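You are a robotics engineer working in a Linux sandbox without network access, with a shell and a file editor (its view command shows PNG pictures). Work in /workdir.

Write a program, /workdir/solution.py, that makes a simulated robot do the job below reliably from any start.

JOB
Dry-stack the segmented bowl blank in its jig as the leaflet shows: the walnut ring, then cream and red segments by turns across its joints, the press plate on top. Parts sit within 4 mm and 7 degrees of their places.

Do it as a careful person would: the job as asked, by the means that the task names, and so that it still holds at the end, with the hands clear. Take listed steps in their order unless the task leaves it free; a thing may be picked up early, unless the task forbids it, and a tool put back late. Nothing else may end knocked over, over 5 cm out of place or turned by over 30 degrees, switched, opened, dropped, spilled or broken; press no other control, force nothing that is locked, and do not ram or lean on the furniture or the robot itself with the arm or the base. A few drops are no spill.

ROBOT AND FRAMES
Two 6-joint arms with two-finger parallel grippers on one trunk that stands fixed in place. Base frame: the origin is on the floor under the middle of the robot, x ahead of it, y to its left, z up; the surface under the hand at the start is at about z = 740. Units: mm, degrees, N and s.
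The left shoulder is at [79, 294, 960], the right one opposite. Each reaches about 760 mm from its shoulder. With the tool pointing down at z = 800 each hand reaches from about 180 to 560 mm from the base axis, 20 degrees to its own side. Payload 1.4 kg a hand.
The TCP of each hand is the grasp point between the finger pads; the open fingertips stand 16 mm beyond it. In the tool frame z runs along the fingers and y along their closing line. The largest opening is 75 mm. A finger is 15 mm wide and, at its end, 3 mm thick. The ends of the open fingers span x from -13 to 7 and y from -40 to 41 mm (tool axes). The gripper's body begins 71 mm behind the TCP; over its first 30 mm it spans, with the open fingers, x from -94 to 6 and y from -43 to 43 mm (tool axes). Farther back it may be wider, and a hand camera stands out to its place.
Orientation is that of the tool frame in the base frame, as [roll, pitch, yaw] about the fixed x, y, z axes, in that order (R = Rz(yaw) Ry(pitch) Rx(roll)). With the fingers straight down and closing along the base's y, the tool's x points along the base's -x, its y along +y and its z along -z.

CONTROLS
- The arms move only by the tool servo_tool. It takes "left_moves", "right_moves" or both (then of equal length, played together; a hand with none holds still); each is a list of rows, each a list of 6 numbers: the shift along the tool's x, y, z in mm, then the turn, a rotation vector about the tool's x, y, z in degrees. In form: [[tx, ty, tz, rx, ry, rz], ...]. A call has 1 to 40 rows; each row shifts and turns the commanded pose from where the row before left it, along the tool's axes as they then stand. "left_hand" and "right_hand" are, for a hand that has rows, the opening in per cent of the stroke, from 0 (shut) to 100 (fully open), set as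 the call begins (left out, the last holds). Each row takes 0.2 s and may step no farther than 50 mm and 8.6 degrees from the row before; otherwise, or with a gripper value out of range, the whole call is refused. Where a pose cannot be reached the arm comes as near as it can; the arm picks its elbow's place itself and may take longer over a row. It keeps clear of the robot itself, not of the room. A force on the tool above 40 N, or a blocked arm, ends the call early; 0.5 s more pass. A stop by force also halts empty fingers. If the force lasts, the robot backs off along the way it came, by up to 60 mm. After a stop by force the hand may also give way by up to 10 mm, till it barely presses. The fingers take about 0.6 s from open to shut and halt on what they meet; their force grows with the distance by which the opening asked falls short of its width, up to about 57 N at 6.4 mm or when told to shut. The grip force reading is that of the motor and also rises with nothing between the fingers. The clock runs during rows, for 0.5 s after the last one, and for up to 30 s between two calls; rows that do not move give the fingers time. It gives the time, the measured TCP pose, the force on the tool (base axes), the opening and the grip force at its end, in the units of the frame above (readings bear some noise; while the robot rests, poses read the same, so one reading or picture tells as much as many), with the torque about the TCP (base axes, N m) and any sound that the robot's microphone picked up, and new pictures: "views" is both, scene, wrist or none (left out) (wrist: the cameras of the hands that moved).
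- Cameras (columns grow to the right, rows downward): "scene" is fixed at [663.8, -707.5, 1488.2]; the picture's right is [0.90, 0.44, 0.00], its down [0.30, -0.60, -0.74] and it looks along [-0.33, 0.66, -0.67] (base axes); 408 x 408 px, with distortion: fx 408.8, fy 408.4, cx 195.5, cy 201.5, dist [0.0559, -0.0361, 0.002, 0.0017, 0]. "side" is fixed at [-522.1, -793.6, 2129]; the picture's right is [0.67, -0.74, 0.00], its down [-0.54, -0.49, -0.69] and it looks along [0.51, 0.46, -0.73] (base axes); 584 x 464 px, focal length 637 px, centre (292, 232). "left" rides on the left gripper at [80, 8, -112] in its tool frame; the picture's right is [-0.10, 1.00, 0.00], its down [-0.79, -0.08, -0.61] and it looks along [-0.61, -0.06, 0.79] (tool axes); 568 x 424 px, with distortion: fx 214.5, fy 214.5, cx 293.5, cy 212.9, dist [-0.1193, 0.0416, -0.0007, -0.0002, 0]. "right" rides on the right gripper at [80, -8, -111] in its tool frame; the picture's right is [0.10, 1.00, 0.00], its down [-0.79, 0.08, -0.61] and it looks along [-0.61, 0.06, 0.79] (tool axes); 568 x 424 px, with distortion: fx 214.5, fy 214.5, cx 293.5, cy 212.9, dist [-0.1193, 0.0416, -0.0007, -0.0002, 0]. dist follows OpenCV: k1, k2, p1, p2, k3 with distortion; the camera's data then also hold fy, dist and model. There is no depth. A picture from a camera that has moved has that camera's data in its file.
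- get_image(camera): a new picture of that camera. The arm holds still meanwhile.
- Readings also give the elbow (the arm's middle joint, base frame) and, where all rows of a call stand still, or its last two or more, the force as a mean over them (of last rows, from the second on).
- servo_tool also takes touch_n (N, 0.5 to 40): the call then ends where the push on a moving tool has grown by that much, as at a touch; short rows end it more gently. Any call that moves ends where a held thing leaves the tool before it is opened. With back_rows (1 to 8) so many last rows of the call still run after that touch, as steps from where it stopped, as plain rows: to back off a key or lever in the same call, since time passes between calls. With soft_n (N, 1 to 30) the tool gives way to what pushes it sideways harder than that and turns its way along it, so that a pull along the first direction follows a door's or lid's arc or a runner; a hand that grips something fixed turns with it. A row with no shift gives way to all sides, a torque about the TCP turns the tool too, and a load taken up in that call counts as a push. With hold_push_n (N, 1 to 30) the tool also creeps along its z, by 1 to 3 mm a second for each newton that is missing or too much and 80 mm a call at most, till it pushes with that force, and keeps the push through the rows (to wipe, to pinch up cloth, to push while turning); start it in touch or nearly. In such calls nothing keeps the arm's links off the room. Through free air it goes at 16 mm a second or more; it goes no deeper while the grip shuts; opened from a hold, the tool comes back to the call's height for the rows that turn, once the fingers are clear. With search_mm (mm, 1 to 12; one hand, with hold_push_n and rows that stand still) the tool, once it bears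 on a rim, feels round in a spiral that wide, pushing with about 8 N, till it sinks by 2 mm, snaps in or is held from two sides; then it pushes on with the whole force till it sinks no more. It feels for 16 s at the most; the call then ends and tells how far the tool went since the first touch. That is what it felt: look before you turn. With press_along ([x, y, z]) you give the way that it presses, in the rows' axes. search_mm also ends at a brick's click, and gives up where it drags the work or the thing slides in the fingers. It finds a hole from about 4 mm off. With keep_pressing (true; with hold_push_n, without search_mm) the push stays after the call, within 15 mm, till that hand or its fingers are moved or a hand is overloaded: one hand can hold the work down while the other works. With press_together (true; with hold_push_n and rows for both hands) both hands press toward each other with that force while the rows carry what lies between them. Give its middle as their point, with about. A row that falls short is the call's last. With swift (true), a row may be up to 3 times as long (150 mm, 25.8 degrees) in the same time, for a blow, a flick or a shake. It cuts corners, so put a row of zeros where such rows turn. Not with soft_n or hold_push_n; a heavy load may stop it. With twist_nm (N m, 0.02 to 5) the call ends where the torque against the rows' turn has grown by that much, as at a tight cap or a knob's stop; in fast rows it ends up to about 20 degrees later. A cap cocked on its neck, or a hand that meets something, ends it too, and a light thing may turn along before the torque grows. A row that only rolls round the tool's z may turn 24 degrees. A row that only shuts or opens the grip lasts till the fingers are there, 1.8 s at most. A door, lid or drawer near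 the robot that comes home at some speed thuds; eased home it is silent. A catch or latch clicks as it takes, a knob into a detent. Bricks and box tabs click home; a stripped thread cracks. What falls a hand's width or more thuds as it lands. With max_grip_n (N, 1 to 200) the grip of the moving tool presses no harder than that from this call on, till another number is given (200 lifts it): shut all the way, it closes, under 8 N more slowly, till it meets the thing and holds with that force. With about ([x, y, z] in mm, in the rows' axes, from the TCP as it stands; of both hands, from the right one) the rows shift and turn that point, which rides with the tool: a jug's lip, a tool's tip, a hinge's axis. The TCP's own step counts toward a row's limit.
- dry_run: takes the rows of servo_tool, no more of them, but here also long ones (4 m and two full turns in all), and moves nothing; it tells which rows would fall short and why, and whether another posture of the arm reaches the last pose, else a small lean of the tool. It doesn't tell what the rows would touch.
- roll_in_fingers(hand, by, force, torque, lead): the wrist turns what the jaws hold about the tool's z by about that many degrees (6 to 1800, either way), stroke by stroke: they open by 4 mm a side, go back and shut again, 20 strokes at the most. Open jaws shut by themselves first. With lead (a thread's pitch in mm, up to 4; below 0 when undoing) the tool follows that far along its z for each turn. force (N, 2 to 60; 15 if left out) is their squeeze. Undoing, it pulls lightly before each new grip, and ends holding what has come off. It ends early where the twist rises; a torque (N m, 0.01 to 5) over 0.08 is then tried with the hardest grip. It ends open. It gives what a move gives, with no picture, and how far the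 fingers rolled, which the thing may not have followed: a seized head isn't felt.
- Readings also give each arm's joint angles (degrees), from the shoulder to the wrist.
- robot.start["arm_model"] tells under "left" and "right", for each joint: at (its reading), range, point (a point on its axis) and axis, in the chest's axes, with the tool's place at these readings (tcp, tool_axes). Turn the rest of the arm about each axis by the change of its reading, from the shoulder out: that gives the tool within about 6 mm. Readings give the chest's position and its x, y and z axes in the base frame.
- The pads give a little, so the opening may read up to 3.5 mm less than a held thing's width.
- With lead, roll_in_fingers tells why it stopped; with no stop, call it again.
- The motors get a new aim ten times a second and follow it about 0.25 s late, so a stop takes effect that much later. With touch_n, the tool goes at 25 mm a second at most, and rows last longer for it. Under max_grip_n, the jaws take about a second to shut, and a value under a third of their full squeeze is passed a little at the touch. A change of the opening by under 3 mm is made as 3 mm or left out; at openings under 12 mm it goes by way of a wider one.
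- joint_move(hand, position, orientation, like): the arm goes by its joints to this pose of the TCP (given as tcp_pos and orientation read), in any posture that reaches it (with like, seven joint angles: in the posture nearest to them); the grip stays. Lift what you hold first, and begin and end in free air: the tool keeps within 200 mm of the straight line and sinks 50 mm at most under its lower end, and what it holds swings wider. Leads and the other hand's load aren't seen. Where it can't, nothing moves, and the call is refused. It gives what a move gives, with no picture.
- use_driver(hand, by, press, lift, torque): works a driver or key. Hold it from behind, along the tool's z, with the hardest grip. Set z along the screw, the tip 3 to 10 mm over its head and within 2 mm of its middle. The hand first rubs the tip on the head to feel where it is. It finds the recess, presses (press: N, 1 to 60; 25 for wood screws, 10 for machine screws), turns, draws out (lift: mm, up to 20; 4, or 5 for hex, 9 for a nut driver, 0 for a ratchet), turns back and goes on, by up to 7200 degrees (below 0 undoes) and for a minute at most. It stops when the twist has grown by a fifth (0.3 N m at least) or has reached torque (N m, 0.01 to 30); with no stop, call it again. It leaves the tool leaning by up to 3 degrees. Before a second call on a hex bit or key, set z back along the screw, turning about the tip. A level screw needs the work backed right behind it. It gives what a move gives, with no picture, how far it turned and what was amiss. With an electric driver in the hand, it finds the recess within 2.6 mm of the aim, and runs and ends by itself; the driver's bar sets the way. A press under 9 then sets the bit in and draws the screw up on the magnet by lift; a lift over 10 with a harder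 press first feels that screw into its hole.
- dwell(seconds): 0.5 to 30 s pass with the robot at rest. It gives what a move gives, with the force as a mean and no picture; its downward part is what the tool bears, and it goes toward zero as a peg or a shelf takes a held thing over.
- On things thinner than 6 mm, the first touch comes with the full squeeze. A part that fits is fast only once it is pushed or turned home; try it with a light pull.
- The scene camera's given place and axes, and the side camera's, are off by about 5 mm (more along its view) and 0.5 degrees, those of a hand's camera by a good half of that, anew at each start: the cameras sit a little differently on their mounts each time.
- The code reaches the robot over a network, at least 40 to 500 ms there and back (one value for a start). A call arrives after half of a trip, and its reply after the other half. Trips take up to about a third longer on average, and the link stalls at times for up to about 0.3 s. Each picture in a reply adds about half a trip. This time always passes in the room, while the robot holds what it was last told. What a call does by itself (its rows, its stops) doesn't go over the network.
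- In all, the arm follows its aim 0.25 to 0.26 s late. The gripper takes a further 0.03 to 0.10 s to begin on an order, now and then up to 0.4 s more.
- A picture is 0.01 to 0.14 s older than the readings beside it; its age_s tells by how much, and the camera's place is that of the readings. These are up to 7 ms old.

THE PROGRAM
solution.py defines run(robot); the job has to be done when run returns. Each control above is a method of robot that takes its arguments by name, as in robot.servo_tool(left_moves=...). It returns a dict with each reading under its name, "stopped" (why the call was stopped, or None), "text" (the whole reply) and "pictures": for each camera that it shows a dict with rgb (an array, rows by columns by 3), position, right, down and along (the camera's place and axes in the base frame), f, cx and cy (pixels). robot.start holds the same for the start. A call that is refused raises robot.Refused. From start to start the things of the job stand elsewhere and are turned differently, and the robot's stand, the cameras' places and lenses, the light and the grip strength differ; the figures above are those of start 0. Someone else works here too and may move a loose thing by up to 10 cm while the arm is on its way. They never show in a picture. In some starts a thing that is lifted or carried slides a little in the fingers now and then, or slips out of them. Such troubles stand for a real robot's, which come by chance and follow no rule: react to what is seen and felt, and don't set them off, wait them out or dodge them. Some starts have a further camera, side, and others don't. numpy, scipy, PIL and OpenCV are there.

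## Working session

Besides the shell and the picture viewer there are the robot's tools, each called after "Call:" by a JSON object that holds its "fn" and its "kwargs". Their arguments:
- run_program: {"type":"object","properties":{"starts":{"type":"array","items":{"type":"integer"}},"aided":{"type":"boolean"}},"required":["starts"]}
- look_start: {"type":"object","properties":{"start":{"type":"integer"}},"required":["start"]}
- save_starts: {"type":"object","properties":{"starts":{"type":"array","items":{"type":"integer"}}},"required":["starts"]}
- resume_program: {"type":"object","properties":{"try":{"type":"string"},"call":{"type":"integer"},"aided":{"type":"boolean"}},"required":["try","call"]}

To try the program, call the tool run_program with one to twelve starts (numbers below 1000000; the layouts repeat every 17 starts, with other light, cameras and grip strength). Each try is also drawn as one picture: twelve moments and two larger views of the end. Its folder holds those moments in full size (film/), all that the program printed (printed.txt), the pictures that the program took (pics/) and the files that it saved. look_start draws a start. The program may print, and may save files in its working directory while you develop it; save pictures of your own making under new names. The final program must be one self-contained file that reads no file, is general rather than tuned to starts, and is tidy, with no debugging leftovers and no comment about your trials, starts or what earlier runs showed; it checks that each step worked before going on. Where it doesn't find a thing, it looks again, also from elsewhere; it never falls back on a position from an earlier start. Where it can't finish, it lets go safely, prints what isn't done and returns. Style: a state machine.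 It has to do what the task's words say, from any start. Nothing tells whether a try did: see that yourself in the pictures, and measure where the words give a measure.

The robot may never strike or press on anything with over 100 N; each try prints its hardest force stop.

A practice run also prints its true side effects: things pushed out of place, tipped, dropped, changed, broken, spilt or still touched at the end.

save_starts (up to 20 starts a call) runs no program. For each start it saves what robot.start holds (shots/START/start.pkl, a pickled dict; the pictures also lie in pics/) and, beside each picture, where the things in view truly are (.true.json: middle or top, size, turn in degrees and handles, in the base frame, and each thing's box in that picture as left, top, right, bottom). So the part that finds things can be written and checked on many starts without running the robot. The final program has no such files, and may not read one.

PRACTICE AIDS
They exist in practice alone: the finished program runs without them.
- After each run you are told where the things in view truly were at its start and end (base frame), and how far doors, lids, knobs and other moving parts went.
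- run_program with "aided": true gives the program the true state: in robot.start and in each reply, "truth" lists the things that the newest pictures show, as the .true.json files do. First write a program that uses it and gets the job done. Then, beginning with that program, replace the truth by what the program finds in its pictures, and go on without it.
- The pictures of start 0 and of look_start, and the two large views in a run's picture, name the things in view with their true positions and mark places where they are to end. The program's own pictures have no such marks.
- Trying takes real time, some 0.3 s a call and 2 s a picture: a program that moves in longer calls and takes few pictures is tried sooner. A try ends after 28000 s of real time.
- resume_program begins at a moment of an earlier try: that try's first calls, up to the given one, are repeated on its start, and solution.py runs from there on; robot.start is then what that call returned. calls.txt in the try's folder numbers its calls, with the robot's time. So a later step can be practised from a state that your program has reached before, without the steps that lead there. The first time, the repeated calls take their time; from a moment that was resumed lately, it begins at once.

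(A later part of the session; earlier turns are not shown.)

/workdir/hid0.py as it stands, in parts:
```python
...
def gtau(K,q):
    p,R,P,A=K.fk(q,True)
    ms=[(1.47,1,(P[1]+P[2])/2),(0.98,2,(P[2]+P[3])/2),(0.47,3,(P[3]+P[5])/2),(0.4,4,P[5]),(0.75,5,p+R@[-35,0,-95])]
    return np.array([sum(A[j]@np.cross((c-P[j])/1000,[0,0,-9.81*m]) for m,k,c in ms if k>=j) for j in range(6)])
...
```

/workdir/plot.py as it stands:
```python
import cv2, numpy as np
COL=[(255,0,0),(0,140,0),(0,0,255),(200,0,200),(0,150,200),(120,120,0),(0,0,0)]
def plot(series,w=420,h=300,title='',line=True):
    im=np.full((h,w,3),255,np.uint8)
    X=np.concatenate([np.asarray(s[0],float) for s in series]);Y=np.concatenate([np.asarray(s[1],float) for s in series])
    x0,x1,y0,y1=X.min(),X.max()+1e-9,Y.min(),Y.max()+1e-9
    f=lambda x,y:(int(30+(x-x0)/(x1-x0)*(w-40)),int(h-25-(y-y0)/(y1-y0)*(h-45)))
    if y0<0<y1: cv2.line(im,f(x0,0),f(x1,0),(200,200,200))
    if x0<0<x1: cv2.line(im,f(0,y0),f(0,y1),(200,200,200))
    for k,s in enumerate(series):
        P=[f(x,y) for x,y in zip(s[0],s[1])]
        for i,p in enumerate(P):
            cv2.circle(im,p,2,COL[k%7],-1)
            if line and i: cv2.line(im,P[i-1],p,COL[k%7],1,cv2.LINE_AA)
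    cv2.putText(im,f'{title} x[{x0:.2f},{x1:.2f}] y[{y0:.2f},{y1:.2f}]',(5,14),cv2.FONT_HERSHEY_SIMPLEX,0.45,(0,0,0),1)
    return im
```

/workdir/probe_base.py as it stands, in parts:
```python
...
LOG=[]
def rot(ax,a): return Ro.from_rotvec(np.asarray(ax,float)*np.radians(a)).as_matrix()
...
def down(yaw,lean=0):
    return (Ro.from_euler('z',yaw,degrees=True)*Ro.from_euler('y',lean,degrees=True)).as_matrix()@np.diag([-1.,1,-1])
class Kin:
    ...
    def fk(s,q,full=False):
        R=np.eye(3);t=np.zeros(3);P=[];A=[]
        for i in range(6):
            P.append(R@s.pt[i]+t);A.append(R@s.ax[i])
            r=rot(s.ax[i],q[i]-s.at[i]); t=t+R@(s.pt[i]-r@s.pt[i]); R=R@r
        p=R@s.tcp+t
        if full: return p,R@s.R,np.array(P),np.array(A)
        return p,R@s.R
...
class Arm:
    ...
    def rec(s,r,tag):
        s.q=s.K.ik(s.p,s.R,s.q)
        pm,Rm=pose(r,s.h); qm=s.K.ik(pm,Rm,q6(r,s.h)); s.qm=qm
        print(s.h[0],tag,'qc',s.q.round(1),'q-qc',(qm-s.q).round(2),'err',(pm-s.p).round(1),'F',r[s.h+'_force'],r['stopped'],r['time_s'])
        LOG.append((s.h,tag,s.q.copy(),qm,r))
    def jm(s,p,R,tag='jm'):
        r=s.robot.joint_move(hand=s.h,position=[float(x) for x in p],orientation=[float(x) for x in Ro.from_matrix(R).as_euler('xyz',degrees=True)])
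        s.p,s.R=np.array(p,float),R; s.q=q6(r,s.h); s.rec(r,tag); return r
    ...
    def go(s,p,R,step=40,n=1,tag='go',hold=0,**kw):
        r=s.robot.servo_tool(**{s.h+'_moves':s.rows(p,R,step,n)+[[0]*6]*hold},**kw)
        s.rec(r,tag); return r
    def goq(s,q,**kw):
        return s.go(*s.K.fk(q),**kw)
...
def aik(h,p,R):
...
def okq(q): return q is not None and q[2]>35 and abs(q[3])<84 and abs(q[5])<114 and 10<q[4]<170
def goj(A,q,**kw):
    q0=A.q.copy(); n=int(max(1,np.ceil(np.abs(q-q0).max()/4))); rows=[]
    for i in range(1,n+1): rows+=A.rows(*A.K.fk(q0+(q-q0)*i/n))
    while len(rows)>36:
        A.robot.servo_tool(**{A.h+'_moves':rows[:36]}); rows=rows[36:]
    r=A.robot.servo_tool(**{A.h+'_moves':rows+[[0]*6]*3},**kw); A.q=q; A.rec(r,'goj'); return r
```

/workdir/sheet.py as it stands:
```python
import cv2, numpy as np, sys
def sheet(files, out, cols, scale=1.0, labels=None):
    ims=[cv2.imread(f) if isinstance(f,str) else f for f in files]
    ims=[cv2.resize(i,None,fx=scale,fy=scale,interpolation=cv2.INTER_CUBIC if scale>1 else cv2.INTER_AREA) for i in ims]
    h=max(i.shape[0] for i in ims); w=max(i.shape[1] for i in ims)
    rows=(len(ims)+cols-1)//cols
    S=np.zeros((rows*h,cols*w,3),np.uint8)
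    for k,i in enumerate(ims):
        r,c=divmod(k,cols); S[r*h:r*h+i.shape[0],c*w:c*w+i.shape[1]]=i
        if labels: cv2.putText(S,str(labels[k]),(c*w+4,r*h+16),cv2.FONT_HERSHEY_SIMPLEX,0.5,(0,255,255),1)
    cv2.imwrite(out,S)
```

View /workdir/v/a.png

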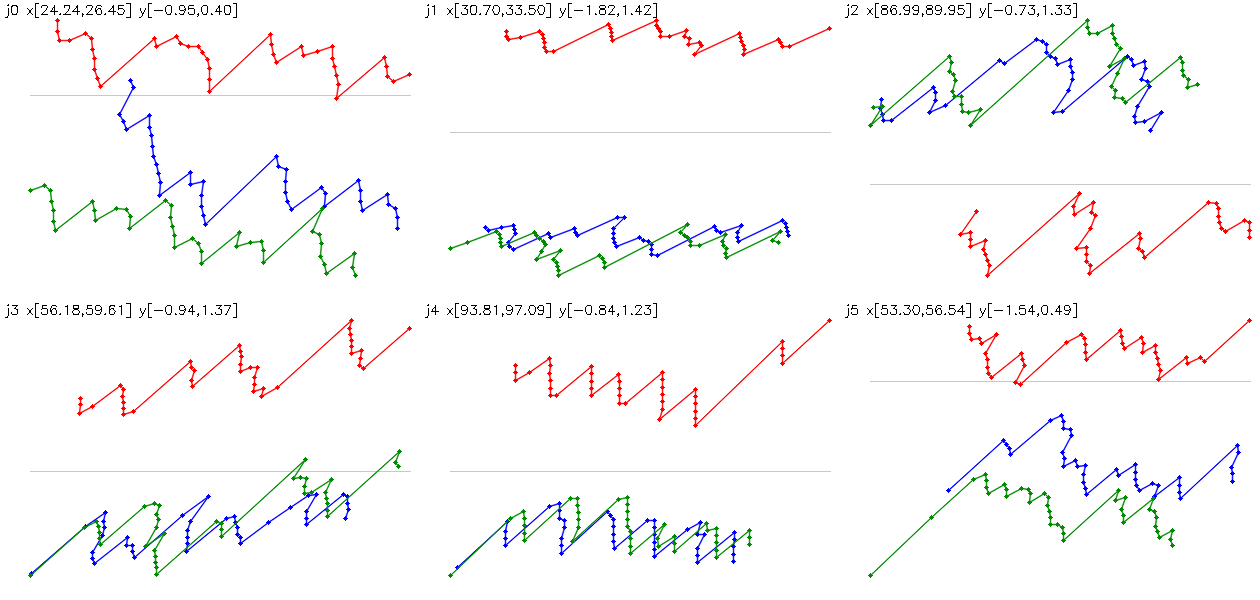

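View /workdir/v/b.png

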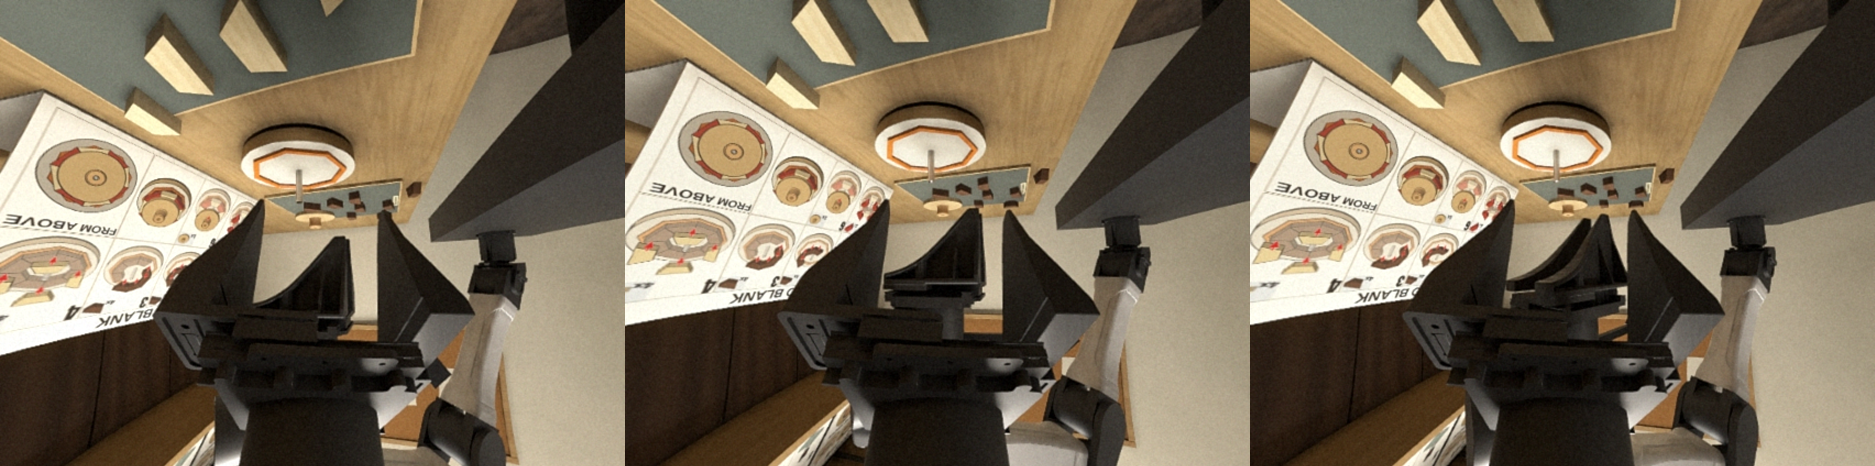

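```bash
cd /workdir; cat probe_base.py - > solution.py <<'E'
import re
def run(robot):
    rng=np.random.default_rng(0)
    L=Arm(robot,'left');Rt=Arm(robot,'right')
    Rt.jm([280,-300,980],down(0))
    A=L; out=[]
    def probe(tag):
        o=[]
        for row in([0,0,-1500,0,0,0],[-1500,0,0,0,0,0],[0,1500,0,0,0,0]):
            t=robot.dry_run(left_moves=[row])['text']; o.append(re.search(r'short by ([\d.]+ mm and [\d.]+)',t).group(1))
        out.append(f'{tag} {o}')
    A.jm([400,120,870],down(30,-5)); probe('jm')
    A.go(A.p,A.R,hold=5); probe('zero')
    for name,row in(('x.14',[.14,0,0,0,0,0]),('y.54',[0,.54,0,0,0,0]),('y.5',[0,.5,0,0,0,0]),('rz.06',[0,0,0,0,0,.06]),('ry.14',[0,0,0,0,.14,0]),('zero',[0]*6)):
        A.jm([400,120,870],down(30,-5))
        for k in range(20): robot.servo_tool(left_moves=[row])
        robot.servo_tool(left_moves=[[-10*x for x in row]]*2); probe(name)
    A.jm([400,120,870],down(30,-5)); q0=A.q.copy()
    for k in range(20): A.goq(q0+rng.uniform(-2,2,6))
    A.goq(q0); probe('rand')
    A.jm([400,120,870],down(30,-5)); probe('jm')
    band=np.array([.4,1.2,.85,.6,.6,.6])
    for A,p,R in((L,[400,120,870],down(30,-5)),(Rt,[500,-150,830],down(80,-15))):
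        A.jm(p,R); A.go(A.p,A.R,hold=3)
        for k in range(150):
            if k%10==0: A.jm(*A.K.fk(A.qm))
            q1=A.qm.copy()
            amp=rng.uniform(1.2,4,6)*rng.choice([-1,1],6)*band*(rng.random(6)<.7)
            rows=A.rows(*A.K.fk(q1+amp))+A.rows(*A.K.fk(q1))
            r=robot.servo_tool(**{A.h+'_moves':rows}); A.rec(r,('pulse',amp))
        A.jm([280,300 if A is L else -300,980],down(0))
    pickle.dump(LOG,open('log.pkl','wb'))
    print(' '*3000); print('\n'.join(out))
E
```

```text
(no output)
```

Call:
{"fn": "run_program", "kwargs": {"starts": [1]}}

```text
start 1: the program ran to its end; ended at 460 s after 524 calls; force stops 1, the hardest at 40 N; side effects: none; picture: runs/006_start1/film.png
truly, at the start (base frame, mm): ring jig middle [401.0, 99.0, 779.0], turned 15.0 degrees; walnut segment middle [210.0, 308.0, 752.0], turned -108.0 degrees; walnut segment middle [266.0, 390.0, 758.0], turned -78.0 degrees; walnut segment middle [278.0, 513.0, 758.0], turned -176.0 degrees; walnut segment middle [341.0, 298.0, 758.0], turned -93.0 degrees; walnut segment middle [339.0, 388.0, 758.0], turned -86.0 degrees; walnut segment middle [373.0, 481.0, 758.0], turned 91.0 degrees; walnut segment middle [396.0, 327.0, 758.0], turned -67.0 degrees; walnut segment middle [459.0, 338.0, 758.0], turned -44.0 degrees; maple segment middle [295.0, -139.0, 758.0], turned 96.0 degrees; padauk segment middle [256.0, -215.0, 758.0], turned 27.0 degrees; maple segment middle [359.0, -106.0, 758.0], turned -84.0 degrees; padauk segment middle [354.0, -182.0, 758.0], turned 127.0 degrees; maple segment middle [423.0, -106.0, 758.0], turned -96.0 degrees; padauk segment middle [428.0, -182.0, 758.0], turned 36.0 degrees; maple segment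 middle [500.0, -68.0, 758.0], turned -92.0 degrees
truly, at the end (base frame, mm): ring jig middle [395.0, 120.0, 779.0], turned 16.0 degrees; walnut segment middle [210.0, 308.0, 752.0], turned -108.0 degrees; walnut segment middle [266.0, 390.0, 758.0], turned -78.0 degrees; walnut segment middle [278.0, 513.0, 758.0], turned -176.0 degrees; walnut segment middle [341.0, 298.0, 758.0], turned -93.0 degrees; walnut segment middle [339.0, 388.0, 758.0], turned -86.0 degrees; walnut segment middle [373.0, 481.0, 758.0], turned 91.0 degrees; walnut segment middle [396.0, 327.0, 758.0], turned -67.0 degrees; walnut segment middle [459.0, 338.0, 758.0], turned -44.0 degrees; maple segment middle [293.0, -139.0, 758.0], turned 95.0 degrees; padauk segment middle [252.0, -215.0, 758.0], turned 26.0 degrees; maple segment middle [357.0, -107.0, 758.0], turned -85.0 degrees; padauk segment middle [351.0, -183.0, 758.0], turned 126.0 degrees; maple segment middle [421.0, -108.0, 758.0], turned -97.0 degrees; padauk segment middle [425.0, -184.0, 758.0], turned 35.0 degrees; maple segment middle [498.0, -71.0, 758.0], turned -93.0 degrees
                                                                                                                                                                                                                                                                                                                                                                                                                                                                                                                                                                                                                                                                                                                                                                                                                                                                                                                                                                                                                                                                                                                                                                                                                                                                                                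                                                                                                                                                                                                                                                                                                                                                                                                                                                                                                                                                                                              
jm ['1357.0 mm and 0.0', '1337.0 mm and 0.0', '712.0 mm and 0.0']
zero ['1357.0 mm and 0.0', '1337.0 mm and 0.0', '712.0 mm and 0.0']
x.14 ['1358.0 mm and 0.0', '1338.0 mm and 0.0', '714.0 mm and 0.0']
y.54 ['1358.0 mm and 0.0', '1337.0 mm and 0.0', '712.0 mm and 0.0']
y.5 ['1357.0 mm and 0.0', '1337.0 mm and 0.0', '712.0 mm and 0.0']
rz.06 ['1357.0 mm and 0.0', '1336.0 mm and 0.0', '712.0 mm and 0.0']
ry.14 ['1357.0 mm and 0.0', '1337.0 mm and 0.0', '712.0 mm and 0.0']
zero ['1357.0 mm and 0.0', '1337.0 mm and 0.0', '712.0 mm and 0.0']
rand ['1357.0 mm and 0.0', '1337.0 mm and 0.0', '714.0 mm and 0.0']
jm ['1357.0 mm and 0.0', '1337.0 mm and 0.0', '712.0 mm and 0.0']
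```

```bash
cd /workdir; python3 -c "
from plot import *; from sheet import *; from probe_base import *
L=pickle.load(open('runs/006_start1/log.pkl','rb'))
for k,l in enumerate(L):
    if l[1]=='jm' and k>25 or l[4]['stopped']: print(k,l[0],l[1] if l[1]=='jm' else 'p',l[4][l[0]+'_tcp_pos'],l[4][l[0]+'_force'],l[4]['stopped'])
ims=[]
for j in range(6):
    S=[]
    for h in('left','right'):
        D=[l for l in L if l[1][0]=='pulse' and l[0]==h and l[4][h+'_tcp_pos'][2]>800]
        S.append(([l[1][1][j] for l in D],[np.clip(l[3][j]-l[2][j],-2,2) for l in D]))
    ims.append(plot(S,title='j%d'%j,line=False))
sheet(ims,'v/a.png',3)
"
```

```text
31 left jm [397.7, 121.7, 863.7] [-2.9, 0.6, -2.9] None
32 left jm [397.3, 121.7, 863.9] [-2.7, 1.2, -2.3] None
34 left jm [397.4, 121.4, 863.8] [0.3, -0.9, -0.4] None
45 left jm [394.4, 124.3, 852.1] [-0.5, 0.1, -0.8] None
56 left jm [392.9, 125.5, 819.5] [0.1, -0.6, 1.0] None
67 left jm [396.6, 121.9, 801.1] [0.8, 0.1, 0.4] None
78 left jm [397.5, 124.1, 796.1] [0.2, -0.2, -0.4] None
89 left jm [391.9, 127.9, 796.3] [-0.8, 0.5, -0.8] None
100 left jm [400.1, 121.2, 810.9] [-0.4, 0.0, -0.9] None
111 left jm [394.5, 120.3, 792.7] [-0.1, 0.4, 1.2] None
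122 left jm [390.3, 112.7, 786.5] [-0.2, -0.5, -0.5] None
133 left jm [387.4, 116.4, 788.7] [0.0, 0.5, 0.2] None
144 left jm [385.0, 115.0, 786.4] [-0.8, 0.0, 0.9] None
155 left jm [389.6, 110.7, 785.3] [-0.3, 0.4, -0.2] None
166 left jm [395.7, 109.1, 784.9] [0.5, 0.3, 0.6] None
177 left jm [413.5, 106.2, 833.1] [-0.7, 0.5, -0.1] None
188 left jm [402.6, 106.8, 825.0] [0.9, 0.2, -0.4] None
199 left jm [289.2, 297.1, 983.3] [-1.3, -0.7, 1.6] None
200 right jm [489.1, -152.5, 828.6] [-7.4, -1.7, -0.6] None
202 right jm [494.2, -151.0, 830.8] [0.3, -0.2, 0.8] None
213 right jm [485.0, -166.5, 808.9] [-2.2, -1.6, -0.1] None
224 right jm [496.1, -171.9, 814.8] [-0.5, 0.3, -0.4] None
235 right jm [503.0, -167.9, 811.6] [0.3, -0.6, 1.5] None
246 right jm [499.0, -174.0, 800.5] [5.6, 1.8, 0.6] None
257 right jm [520.3, -179.0, 811.3] [0.1, -0.3, 0.2] None
268 right jm [512.3, -190.8, 782.0] [0.4, 0.0, 0.2] None
279 right jm [539.7, -188.5, 822.7] [2.4, -0.1, 0.3] None
290 right jm [542.9, -195.6, 818.8] [0.0, -0.4, -0.1] None
301 right jm [523.1, -202.4, 789.1] [-0.5, 0.1, 0.3] None
312 right jm [508.7, -204.9, 763.6] [0.0, 0.7, -0.6] None
323 right jm [506.8, -204.3, 765.3] [1.4, 0.1, 1.1] None
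334 right jm [512.0, -204.5, 775.2] [-2.7, -0.5, 0.9] None
345 right jm [506.8, -210.3, 772.3] [-0.1, 0.1, 0.8] None
356 right jm [514.0, -203.1, 767.3] [-0.2, -0.2, 0.7] None
366 right p [505.8, -197.1, 765.5] [1.8, 0.2, 1.2] stopped in row 4 (right hand): the force on the tool passed its limit at 40 N (the readings are from after the stop); the commanded pose is now the measured one
367 right jm [286.1, -299.6, 980.6] [1.7, -0.4, 0.7] None
```

View /workdir/v/a.png

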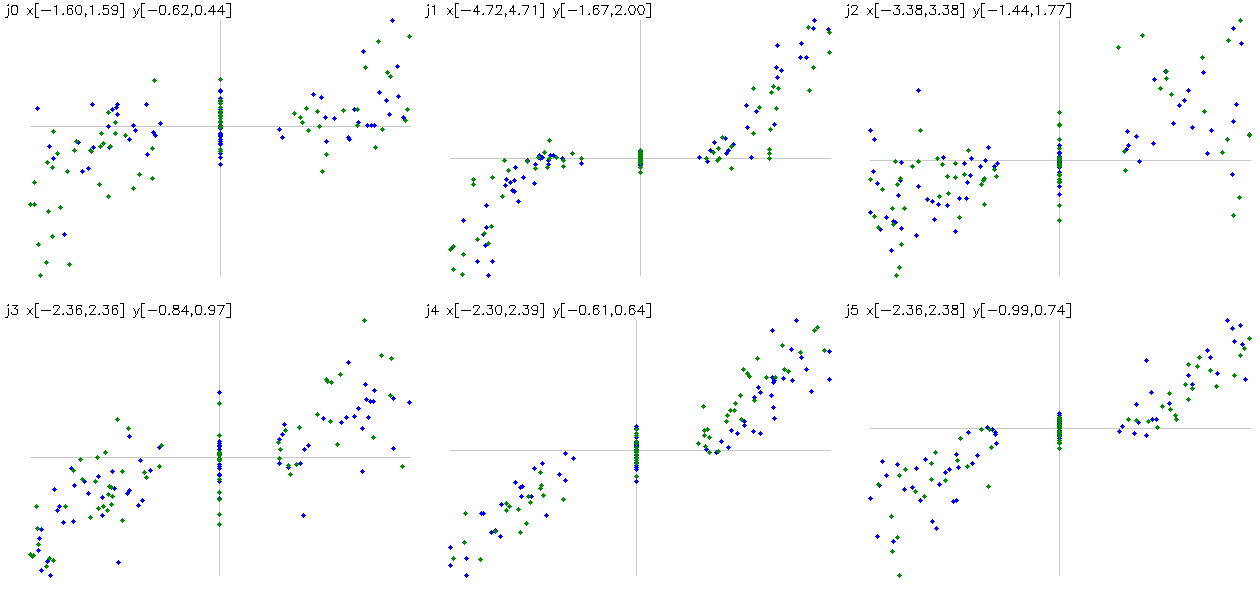

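```bash
cd /workdir; python3 -c "
from plot import *; from sheet import *; from probe_base import *
import sys; sys.argv=['']
from hid0 import gtau
ims=[];D={}
for run in('004_start1','004_start12','004_start6'):
    L=pickle.load(open(f'runs/{run}/log.pkl','rb')); st=pickle.load(open(f'shots/{run.split(\"start\")[1]}/start.pkl','rb'))
    for h in('left','right'):
        K=Kin(st,h); M=[l for l in L if l[0]==h]
        D[run,h]=np.array([[b[2]-a[2],b[3]-b[2],gtau(K,b[3])] for a,b in zip(M,M[1:])])
for j in range(6):
    S=[]
    for k,d in D.items():
        ok=np.abs(d[:,0,j])>3
        S.append((np.abs(d[ok,2,j]) if j in(1,2,3,4) else np.abs(d[ok,0,j]),d[ok,1,j]))
    ims.append(plot(S,title='j%d'%j,line=False))
sheet(ims,'v/a.png',3)
"
```

```text
(no output)
```

View /workdir/v/a.png

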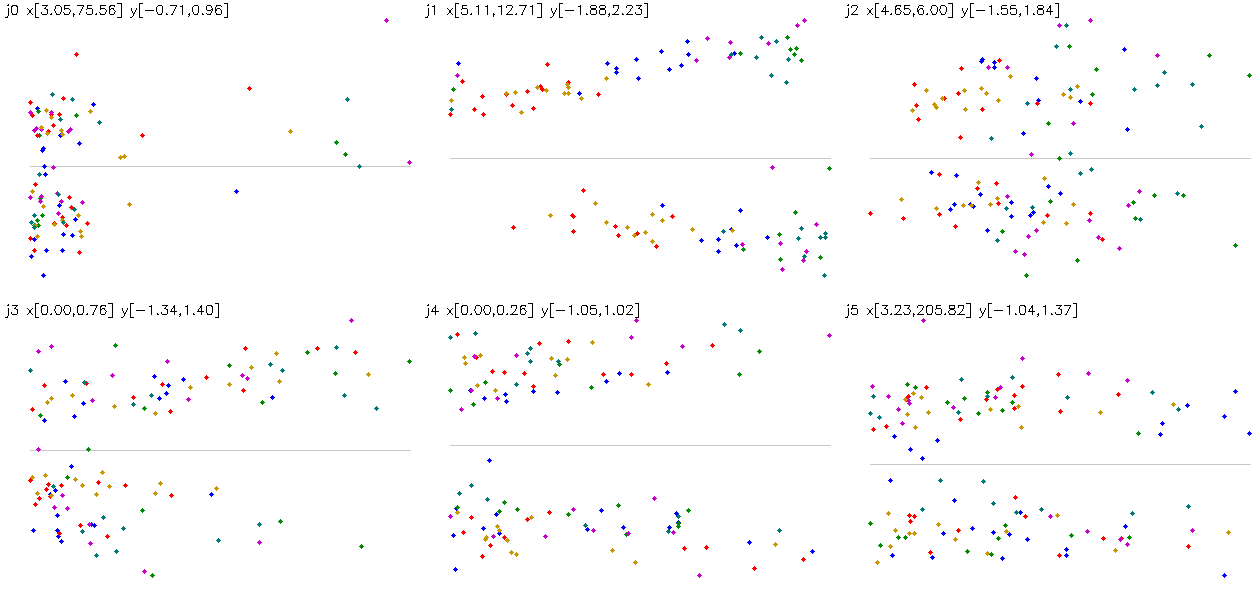

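```bash
cd /workdir; cat probe_base.py - > solution.py <<'E'
def run(robot):
    rng=np.random.default_rng(0)
    L=Arm(robot,'left');Rt=Arm(robot,'right')
    Rt.jm([280,-400,980],down(0))
    for A,p,R in((L,[380,330,880],down(50,-5)),(Rt,[510,-250,880],down(80,-20))):
        A.jm(p,R); A.go(A.p,A.R,hold=3); q0=A.q.copy()
        band=np.array([.3,1.2 if A is L else 1.6,.75,.6,.6,.55])
        for k in range(360):
            if k%12==0: A.jm(*A.K.fk(q0)); A.go(A.p,A.R,hold=2)
            q1=A.qm.copy(); hold=[0,1,3][(k//4)%3]
            act=np.array([[1,0,0,0,0,0],[0,1,0,0,0,0],[0,0,1,0,0,0],[0,0,0,1,1,1]][k%4])
            sg=np.sign(q0-q1+rng.normal(0,.7,6))
            amp=(band+rng.uniform(0,[2,1.3,1][(k//4)%3],6))*sg*act
            rows=A.rows(*A.K.fk(q1+amp))+[[0]*6]*hold+A.rows(*A.K.fk(q1))
            r=robot.servo_tool(**{A.h+'_moves':rows}); A.rec(r,('pulse',amp,hold,band))
        A.jm([280,400 if A is L else -400,980],down(0))
    pickle.dump(LOG,open('log.pkl','wb'))
    print(' '*3000)
E
```

```text
(no output)
```

Call:
{"fn": "run_program", "kwargs": {"starts": [2]}}

```text
start 2: the program ran to its end; ended at 1016 s after 847 calls; force stops 0; side effects: none; picture: runs/007_start2/film.png
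truly, at the start (base frame, mm): ring jig middle [387.0, 141.0, 779.0], turned 6.0 degrees; walnut segment middle [280.0, 308.0, 758.0], turned -89.0 degrees; walnut segment middle [280.0, 398.0, 758.0], turned -95.0 degrees; walnut segment middle [269.0, 463.0, 758.0], turned -180.0 degrees; walnut segment middle [328.0, 323.0, 758.0], turned -75.0 degrees; walnut segment middle [340.0, 398.0, 758.0], turned -87.0 degrees; walnut segment middle [356.0, 477.0, 758.0], turned -34.0 degrees; walnut segment middle [382.0, 336.0, 758.0], turned 79.0 degrees; walnut segment middle [450.0, 304.0, 758.0], turned 81.0 degrees; maple segment middle [262.0, -72.0, 758.0], turned 164.0 degrees; padauk segment middle [295.0, -230.0, 758.0], turned 128.0 degrees; maple segment middle [355.0, -92.0, 758.0], turned -82.0 degrees; padauk segment middle [328.0, -309.0, 749.0], turned -28.0 degrees; maple segment middle [419.0, -90.0, 758.0], turned -94.0 degrees; padauk segment middle [429.0, -257.0, 757.0], turned 92.0 degrees; maple segment middle [501.0, -119.0, 758.0], turned -8.0 degrees
truly, at the end (base frame, mm): ring jig middle [387.0, 141.0, 779.0], turned 6.0 degrees; walnut segment middle [280.0, 308.0, 758.0], turned -89.0 degrees; walnut segment middle [280.0, 398.0, 758.0], turned -95.0 degrees; walnut segment middle [269.0, 463.0, 758.0], turned -180.0 degrees; walnut segment middle [328.0, 323.0, 758.0], turned -75.0 degrees; walnut segment middle [340.0, 398.0, 758.0], turned -87.0 degrees; walnut segment middle [356.0, 477.0, 758.0], turned -34.0 degrees; walnut segment middle [382.0, 336.0, 758.0], turned 79.0 degrees; walnut segment middle [450.0, 304.0, 758.0], turned 81.0 degrees; maple segment middle [262.0, -72.0, 758.0], turned 164.0 degrees; padauk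 segment middle [295.0, -230.0, 758.0], turned 128.0 degrees; maple segment middle [355.0, -92.0, 758.0], turned -82.0 degrees; padauk segment middle [328.0, -309.0, 749.0], turned -28.0 degrees; maple segment middle [419.0, -90.0, 758.0], turned -94.0 degrees; padauk segment middle [429.0, -257.0, 757.0], turned 92.0 degrees; maple segment middle [501.0, -119.0, 758.0], turned -8.0 degrees
```

```bash
cd /workdir; python3 -c "
from plot import *; from sheet import *; from probe_base import *
L=pickle.load(open('runs/007_start2/log.pkl','rb'))
ims=[]
for h in('left','right'):
  for j in range(6):
    S=[]
    for hold in(0,1,3):
        D=[l for l in L if l[1][0]=='pulse' and l[0]==h and l[1][2]==hold and l[1][1][j]!=0]
        x=np.array([l[1][1][j] for l in D]); y=np.array([l[3][j]-l[2][j] for l in D])
        S.append((x,y)); s=np.sign(x); ok=y*s>-.1
        c=np.polyfit(np.abs(x[ok]),(y*s)[ok],1); print(h,j,hold,'slope %.2f thr %.2f sd %.2f'%(c[0],-c[1]/c[0],np.std(y*s-np.polyval(c,np.abs(x)))),end=' | ')
    D=[l for l in L if l[1][0]=='pulse' and l[0]==h and l[1][1][j]==0]
    print('idle sd %.3f'%np.std([l[3][j]-l[2][j] for l in D]))
    ims.append(plot(S,title='j%d'%j,line=False,w=280,h=280))
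sheet(ims,'v/a.png',6)
"
```

```text
left 0 0 slope 0.34 thr 0.64 sd 0.08 | left 0 1 slope 0.39 thr 0.46 sd 0.08 | left 0 3 slope 0.49 thr 0.43 sd 0.08 | idle sd 0.068
left 1 0 slope 0.50 thr 1.57 sd 0.18 | left 1 1 slope 0.78 thr 1.25 sd 0.19 | left 1 3 slope 0.95 thr 1.23 sd 0.28 | idle sd 0.048
left 2 0 slope 0.49 thr 0.90 sd 0.25 | left 2 1 slope 0.52 thr 0.52 sd 0.27 | left 2 3 slope 0.66 thr 0.63 sd 0.23 | idle sd 0.069
left 3 0 slope 0.39 thr 0.66 sd 0.13 | left 3 1 slope 0.44 thr 0.15 sd 0.23 | left 3 3 slope 0.44 thr 0.12 sd 0.17 | idle sd 0.083
left 4 0 slope 0.38 thr 0.89 sd 0.06 | left 4 1 slope 0.56 thr 0.62 sd 0.08 | left 4 3 slope 0.75 thr 0.63 sd 0.10 | idle sd 0.052
left 5 0 slope 0.34 thr 0.77 sd 0.07 | left 5 1 slope 0.64 thr 0.61 sd 0.12 | left 5 3 slope 0.59 thr 0.43 sd 0.14 | idle sd 0.048
right 0 0 slope 0.27 thr 0.51 sd 0.09 | right 0 1 slope 0.39 thr 0.36 sd 0.09 | right 0 3 slope 0.58 thr 0.44 sd 0.09 | idle sd 0.057
right 1 0 slope 0.29 thr 1.89 sd 0.18 | right 1 1 slope 1.10 thr 1.75 sd 0.27 | right 1 3 slope 1.00 thr 1.66 sd 0.26 | idle sd 0.058
right 2 0 slope 0.33 thr 0.67 sd 0.24 | right 2 1 slope 0.64 thr 0.59 sd 0.36 | right 2 3 slope 0.47 thr 0.43 sd 0.37 | idle sd 0.094
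right 3 0 slope 0.38 thr 0.79 sd 0.14 | right 3 1 slope 0.42 thr 0.32 sd 0.22 | right 3 3 slope 0.66 thr 0.42 sd 0.23 | idle sd 0.092
right 4 0 slope 0.44 thr 1.03 sd 0.07 | right 4 1 slope 0.56 thr 0.68 sd 0.10 | right 4 3 slope 0.76 thr 0.68 sd 0.10 | idle sd 0.044
right 5 0 slope 0.34 thr 0.83 sd 0.05 | right 5 1 slope 0.57 thr 0.67 sd 0.09 | right 5 3 slope 0.61 thr 0.58 sd 0.09 | idle sd 0.055
```

View /workdir/v/a.png

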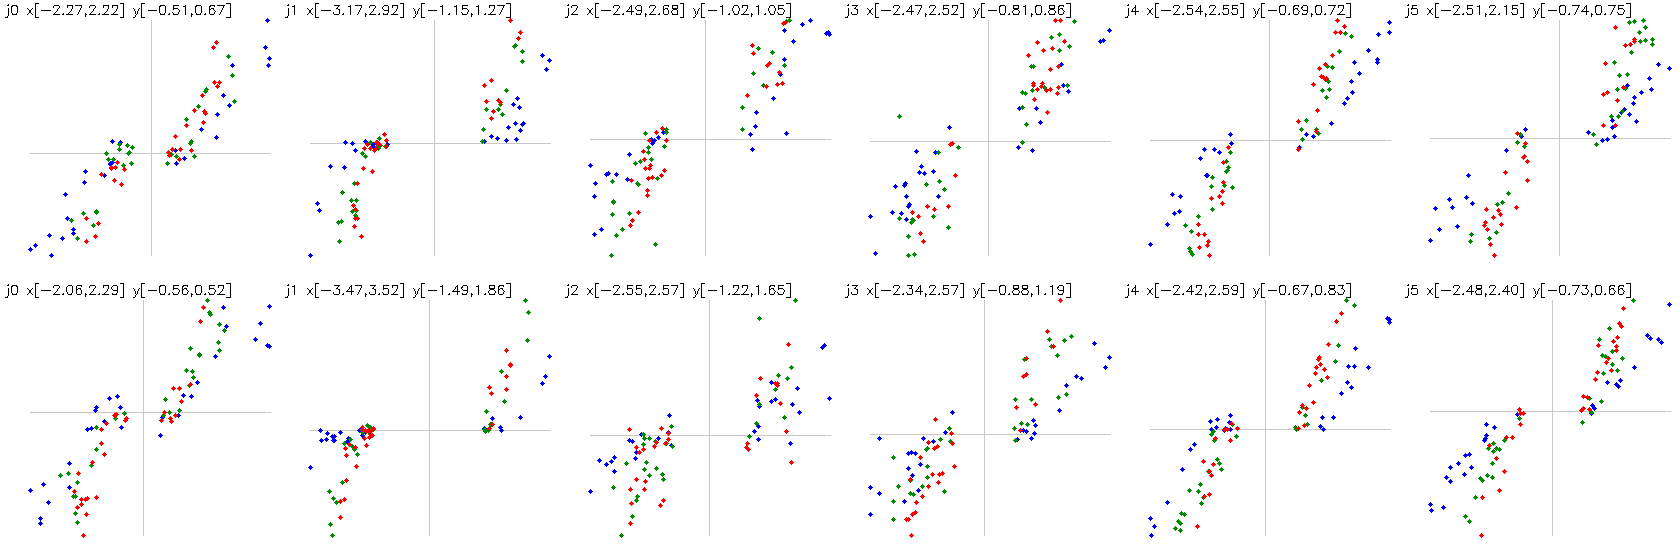

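```bash
cd /workdir; cat probe_base.py - > solution.py <<'E'
def run(robot):
    rng=np.random.default_rng(int(abs(robot.start['left_tcp_pos'][1])*10))
    L=Arm(robot,'left');Rt=Arm(robot,'right')
    T=robot.start['truth']
    J=np.array([t for t in T if t['name']=='ring jig'][0]['centre'])
    Rt.jm([280,-350,1000],down(0))
    for A,sg in((L,1),(Rt,-1)):
        def view(az,r,z,lean,roll=0,hand=100):
            p=np.array([60+r*np.cos(np.radians(az)),300*sg+r*np.sin(np.radians(az)),z]); R=down(az,lean)@rot([0,0,1],roll)
            q=aik(A.h,p,R)
            if okq(q): goj(A,q,views='wrist',**{A.h+'_hand':hand})
            return okq(q)
        az=np.degrees(np.arctan2(J[1]-300*sg,J[0]-60)); rj=np.hypot(J[1]-300*sg,J[0]-60)
        view(-35*sg,300,980,0)
        for roll,lean,dr in((0,-10,0),(80,-15,0),(-80,-15,0),(0,-35,20)):
            while not view(az,rj+dr,890,lean,roll): dr-=10
        for a,r in((-20,400),(-25,260),(25,260),(20,400)):
            view(a*sg,r,940,-3,hand=0)
        parts=[t for t in T if t['name']!='ring jig' and (t['name'][0]=='w')==(sg>0)]
        parts.sort(key=lambda t:-t['tilt']-rng.random())
        for t in parts[:2]:
            c=np.array(t['centre']); a=np.degrees(np.arctan2(c[1]-300*sg,c[0]-60)); r=np.hypot(c[1]-300*sg,c[0]-60)
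            for lean in(0,-10,-20,-30):
                if view(a,max(r,230),850,lean,rng.uniform(-70,70),60): break
        if sg>0:
            for roll in(-50,50): view(22,min(rj+30,450),875,-12,roll)
        goj(A,aik(A.h,[280,350*sg,1000],down(0)))
    pickle.dump(LOG,open('log.pkl','wb'))
    print('\n'*3+' '*3000)
E
python3 -c "
from sheet import *
a=cv2.imread('runs/002_start0/pics/060_left.png')
import glob
f=sorted(glob.glob('runs/004_start1/pics/*right.png'))
b=cv2.imread(f[5])
g=lambda x:(255*(x/255.)**.6).astype(np.uint8)
sheet([g(a[170:240,205:265]),g(a[170:240,335:395]),g(b[170:240,205:265]),g(b[170:240,335:395])],'v/a.png',4,6)
"
```

```text
(no output)
```

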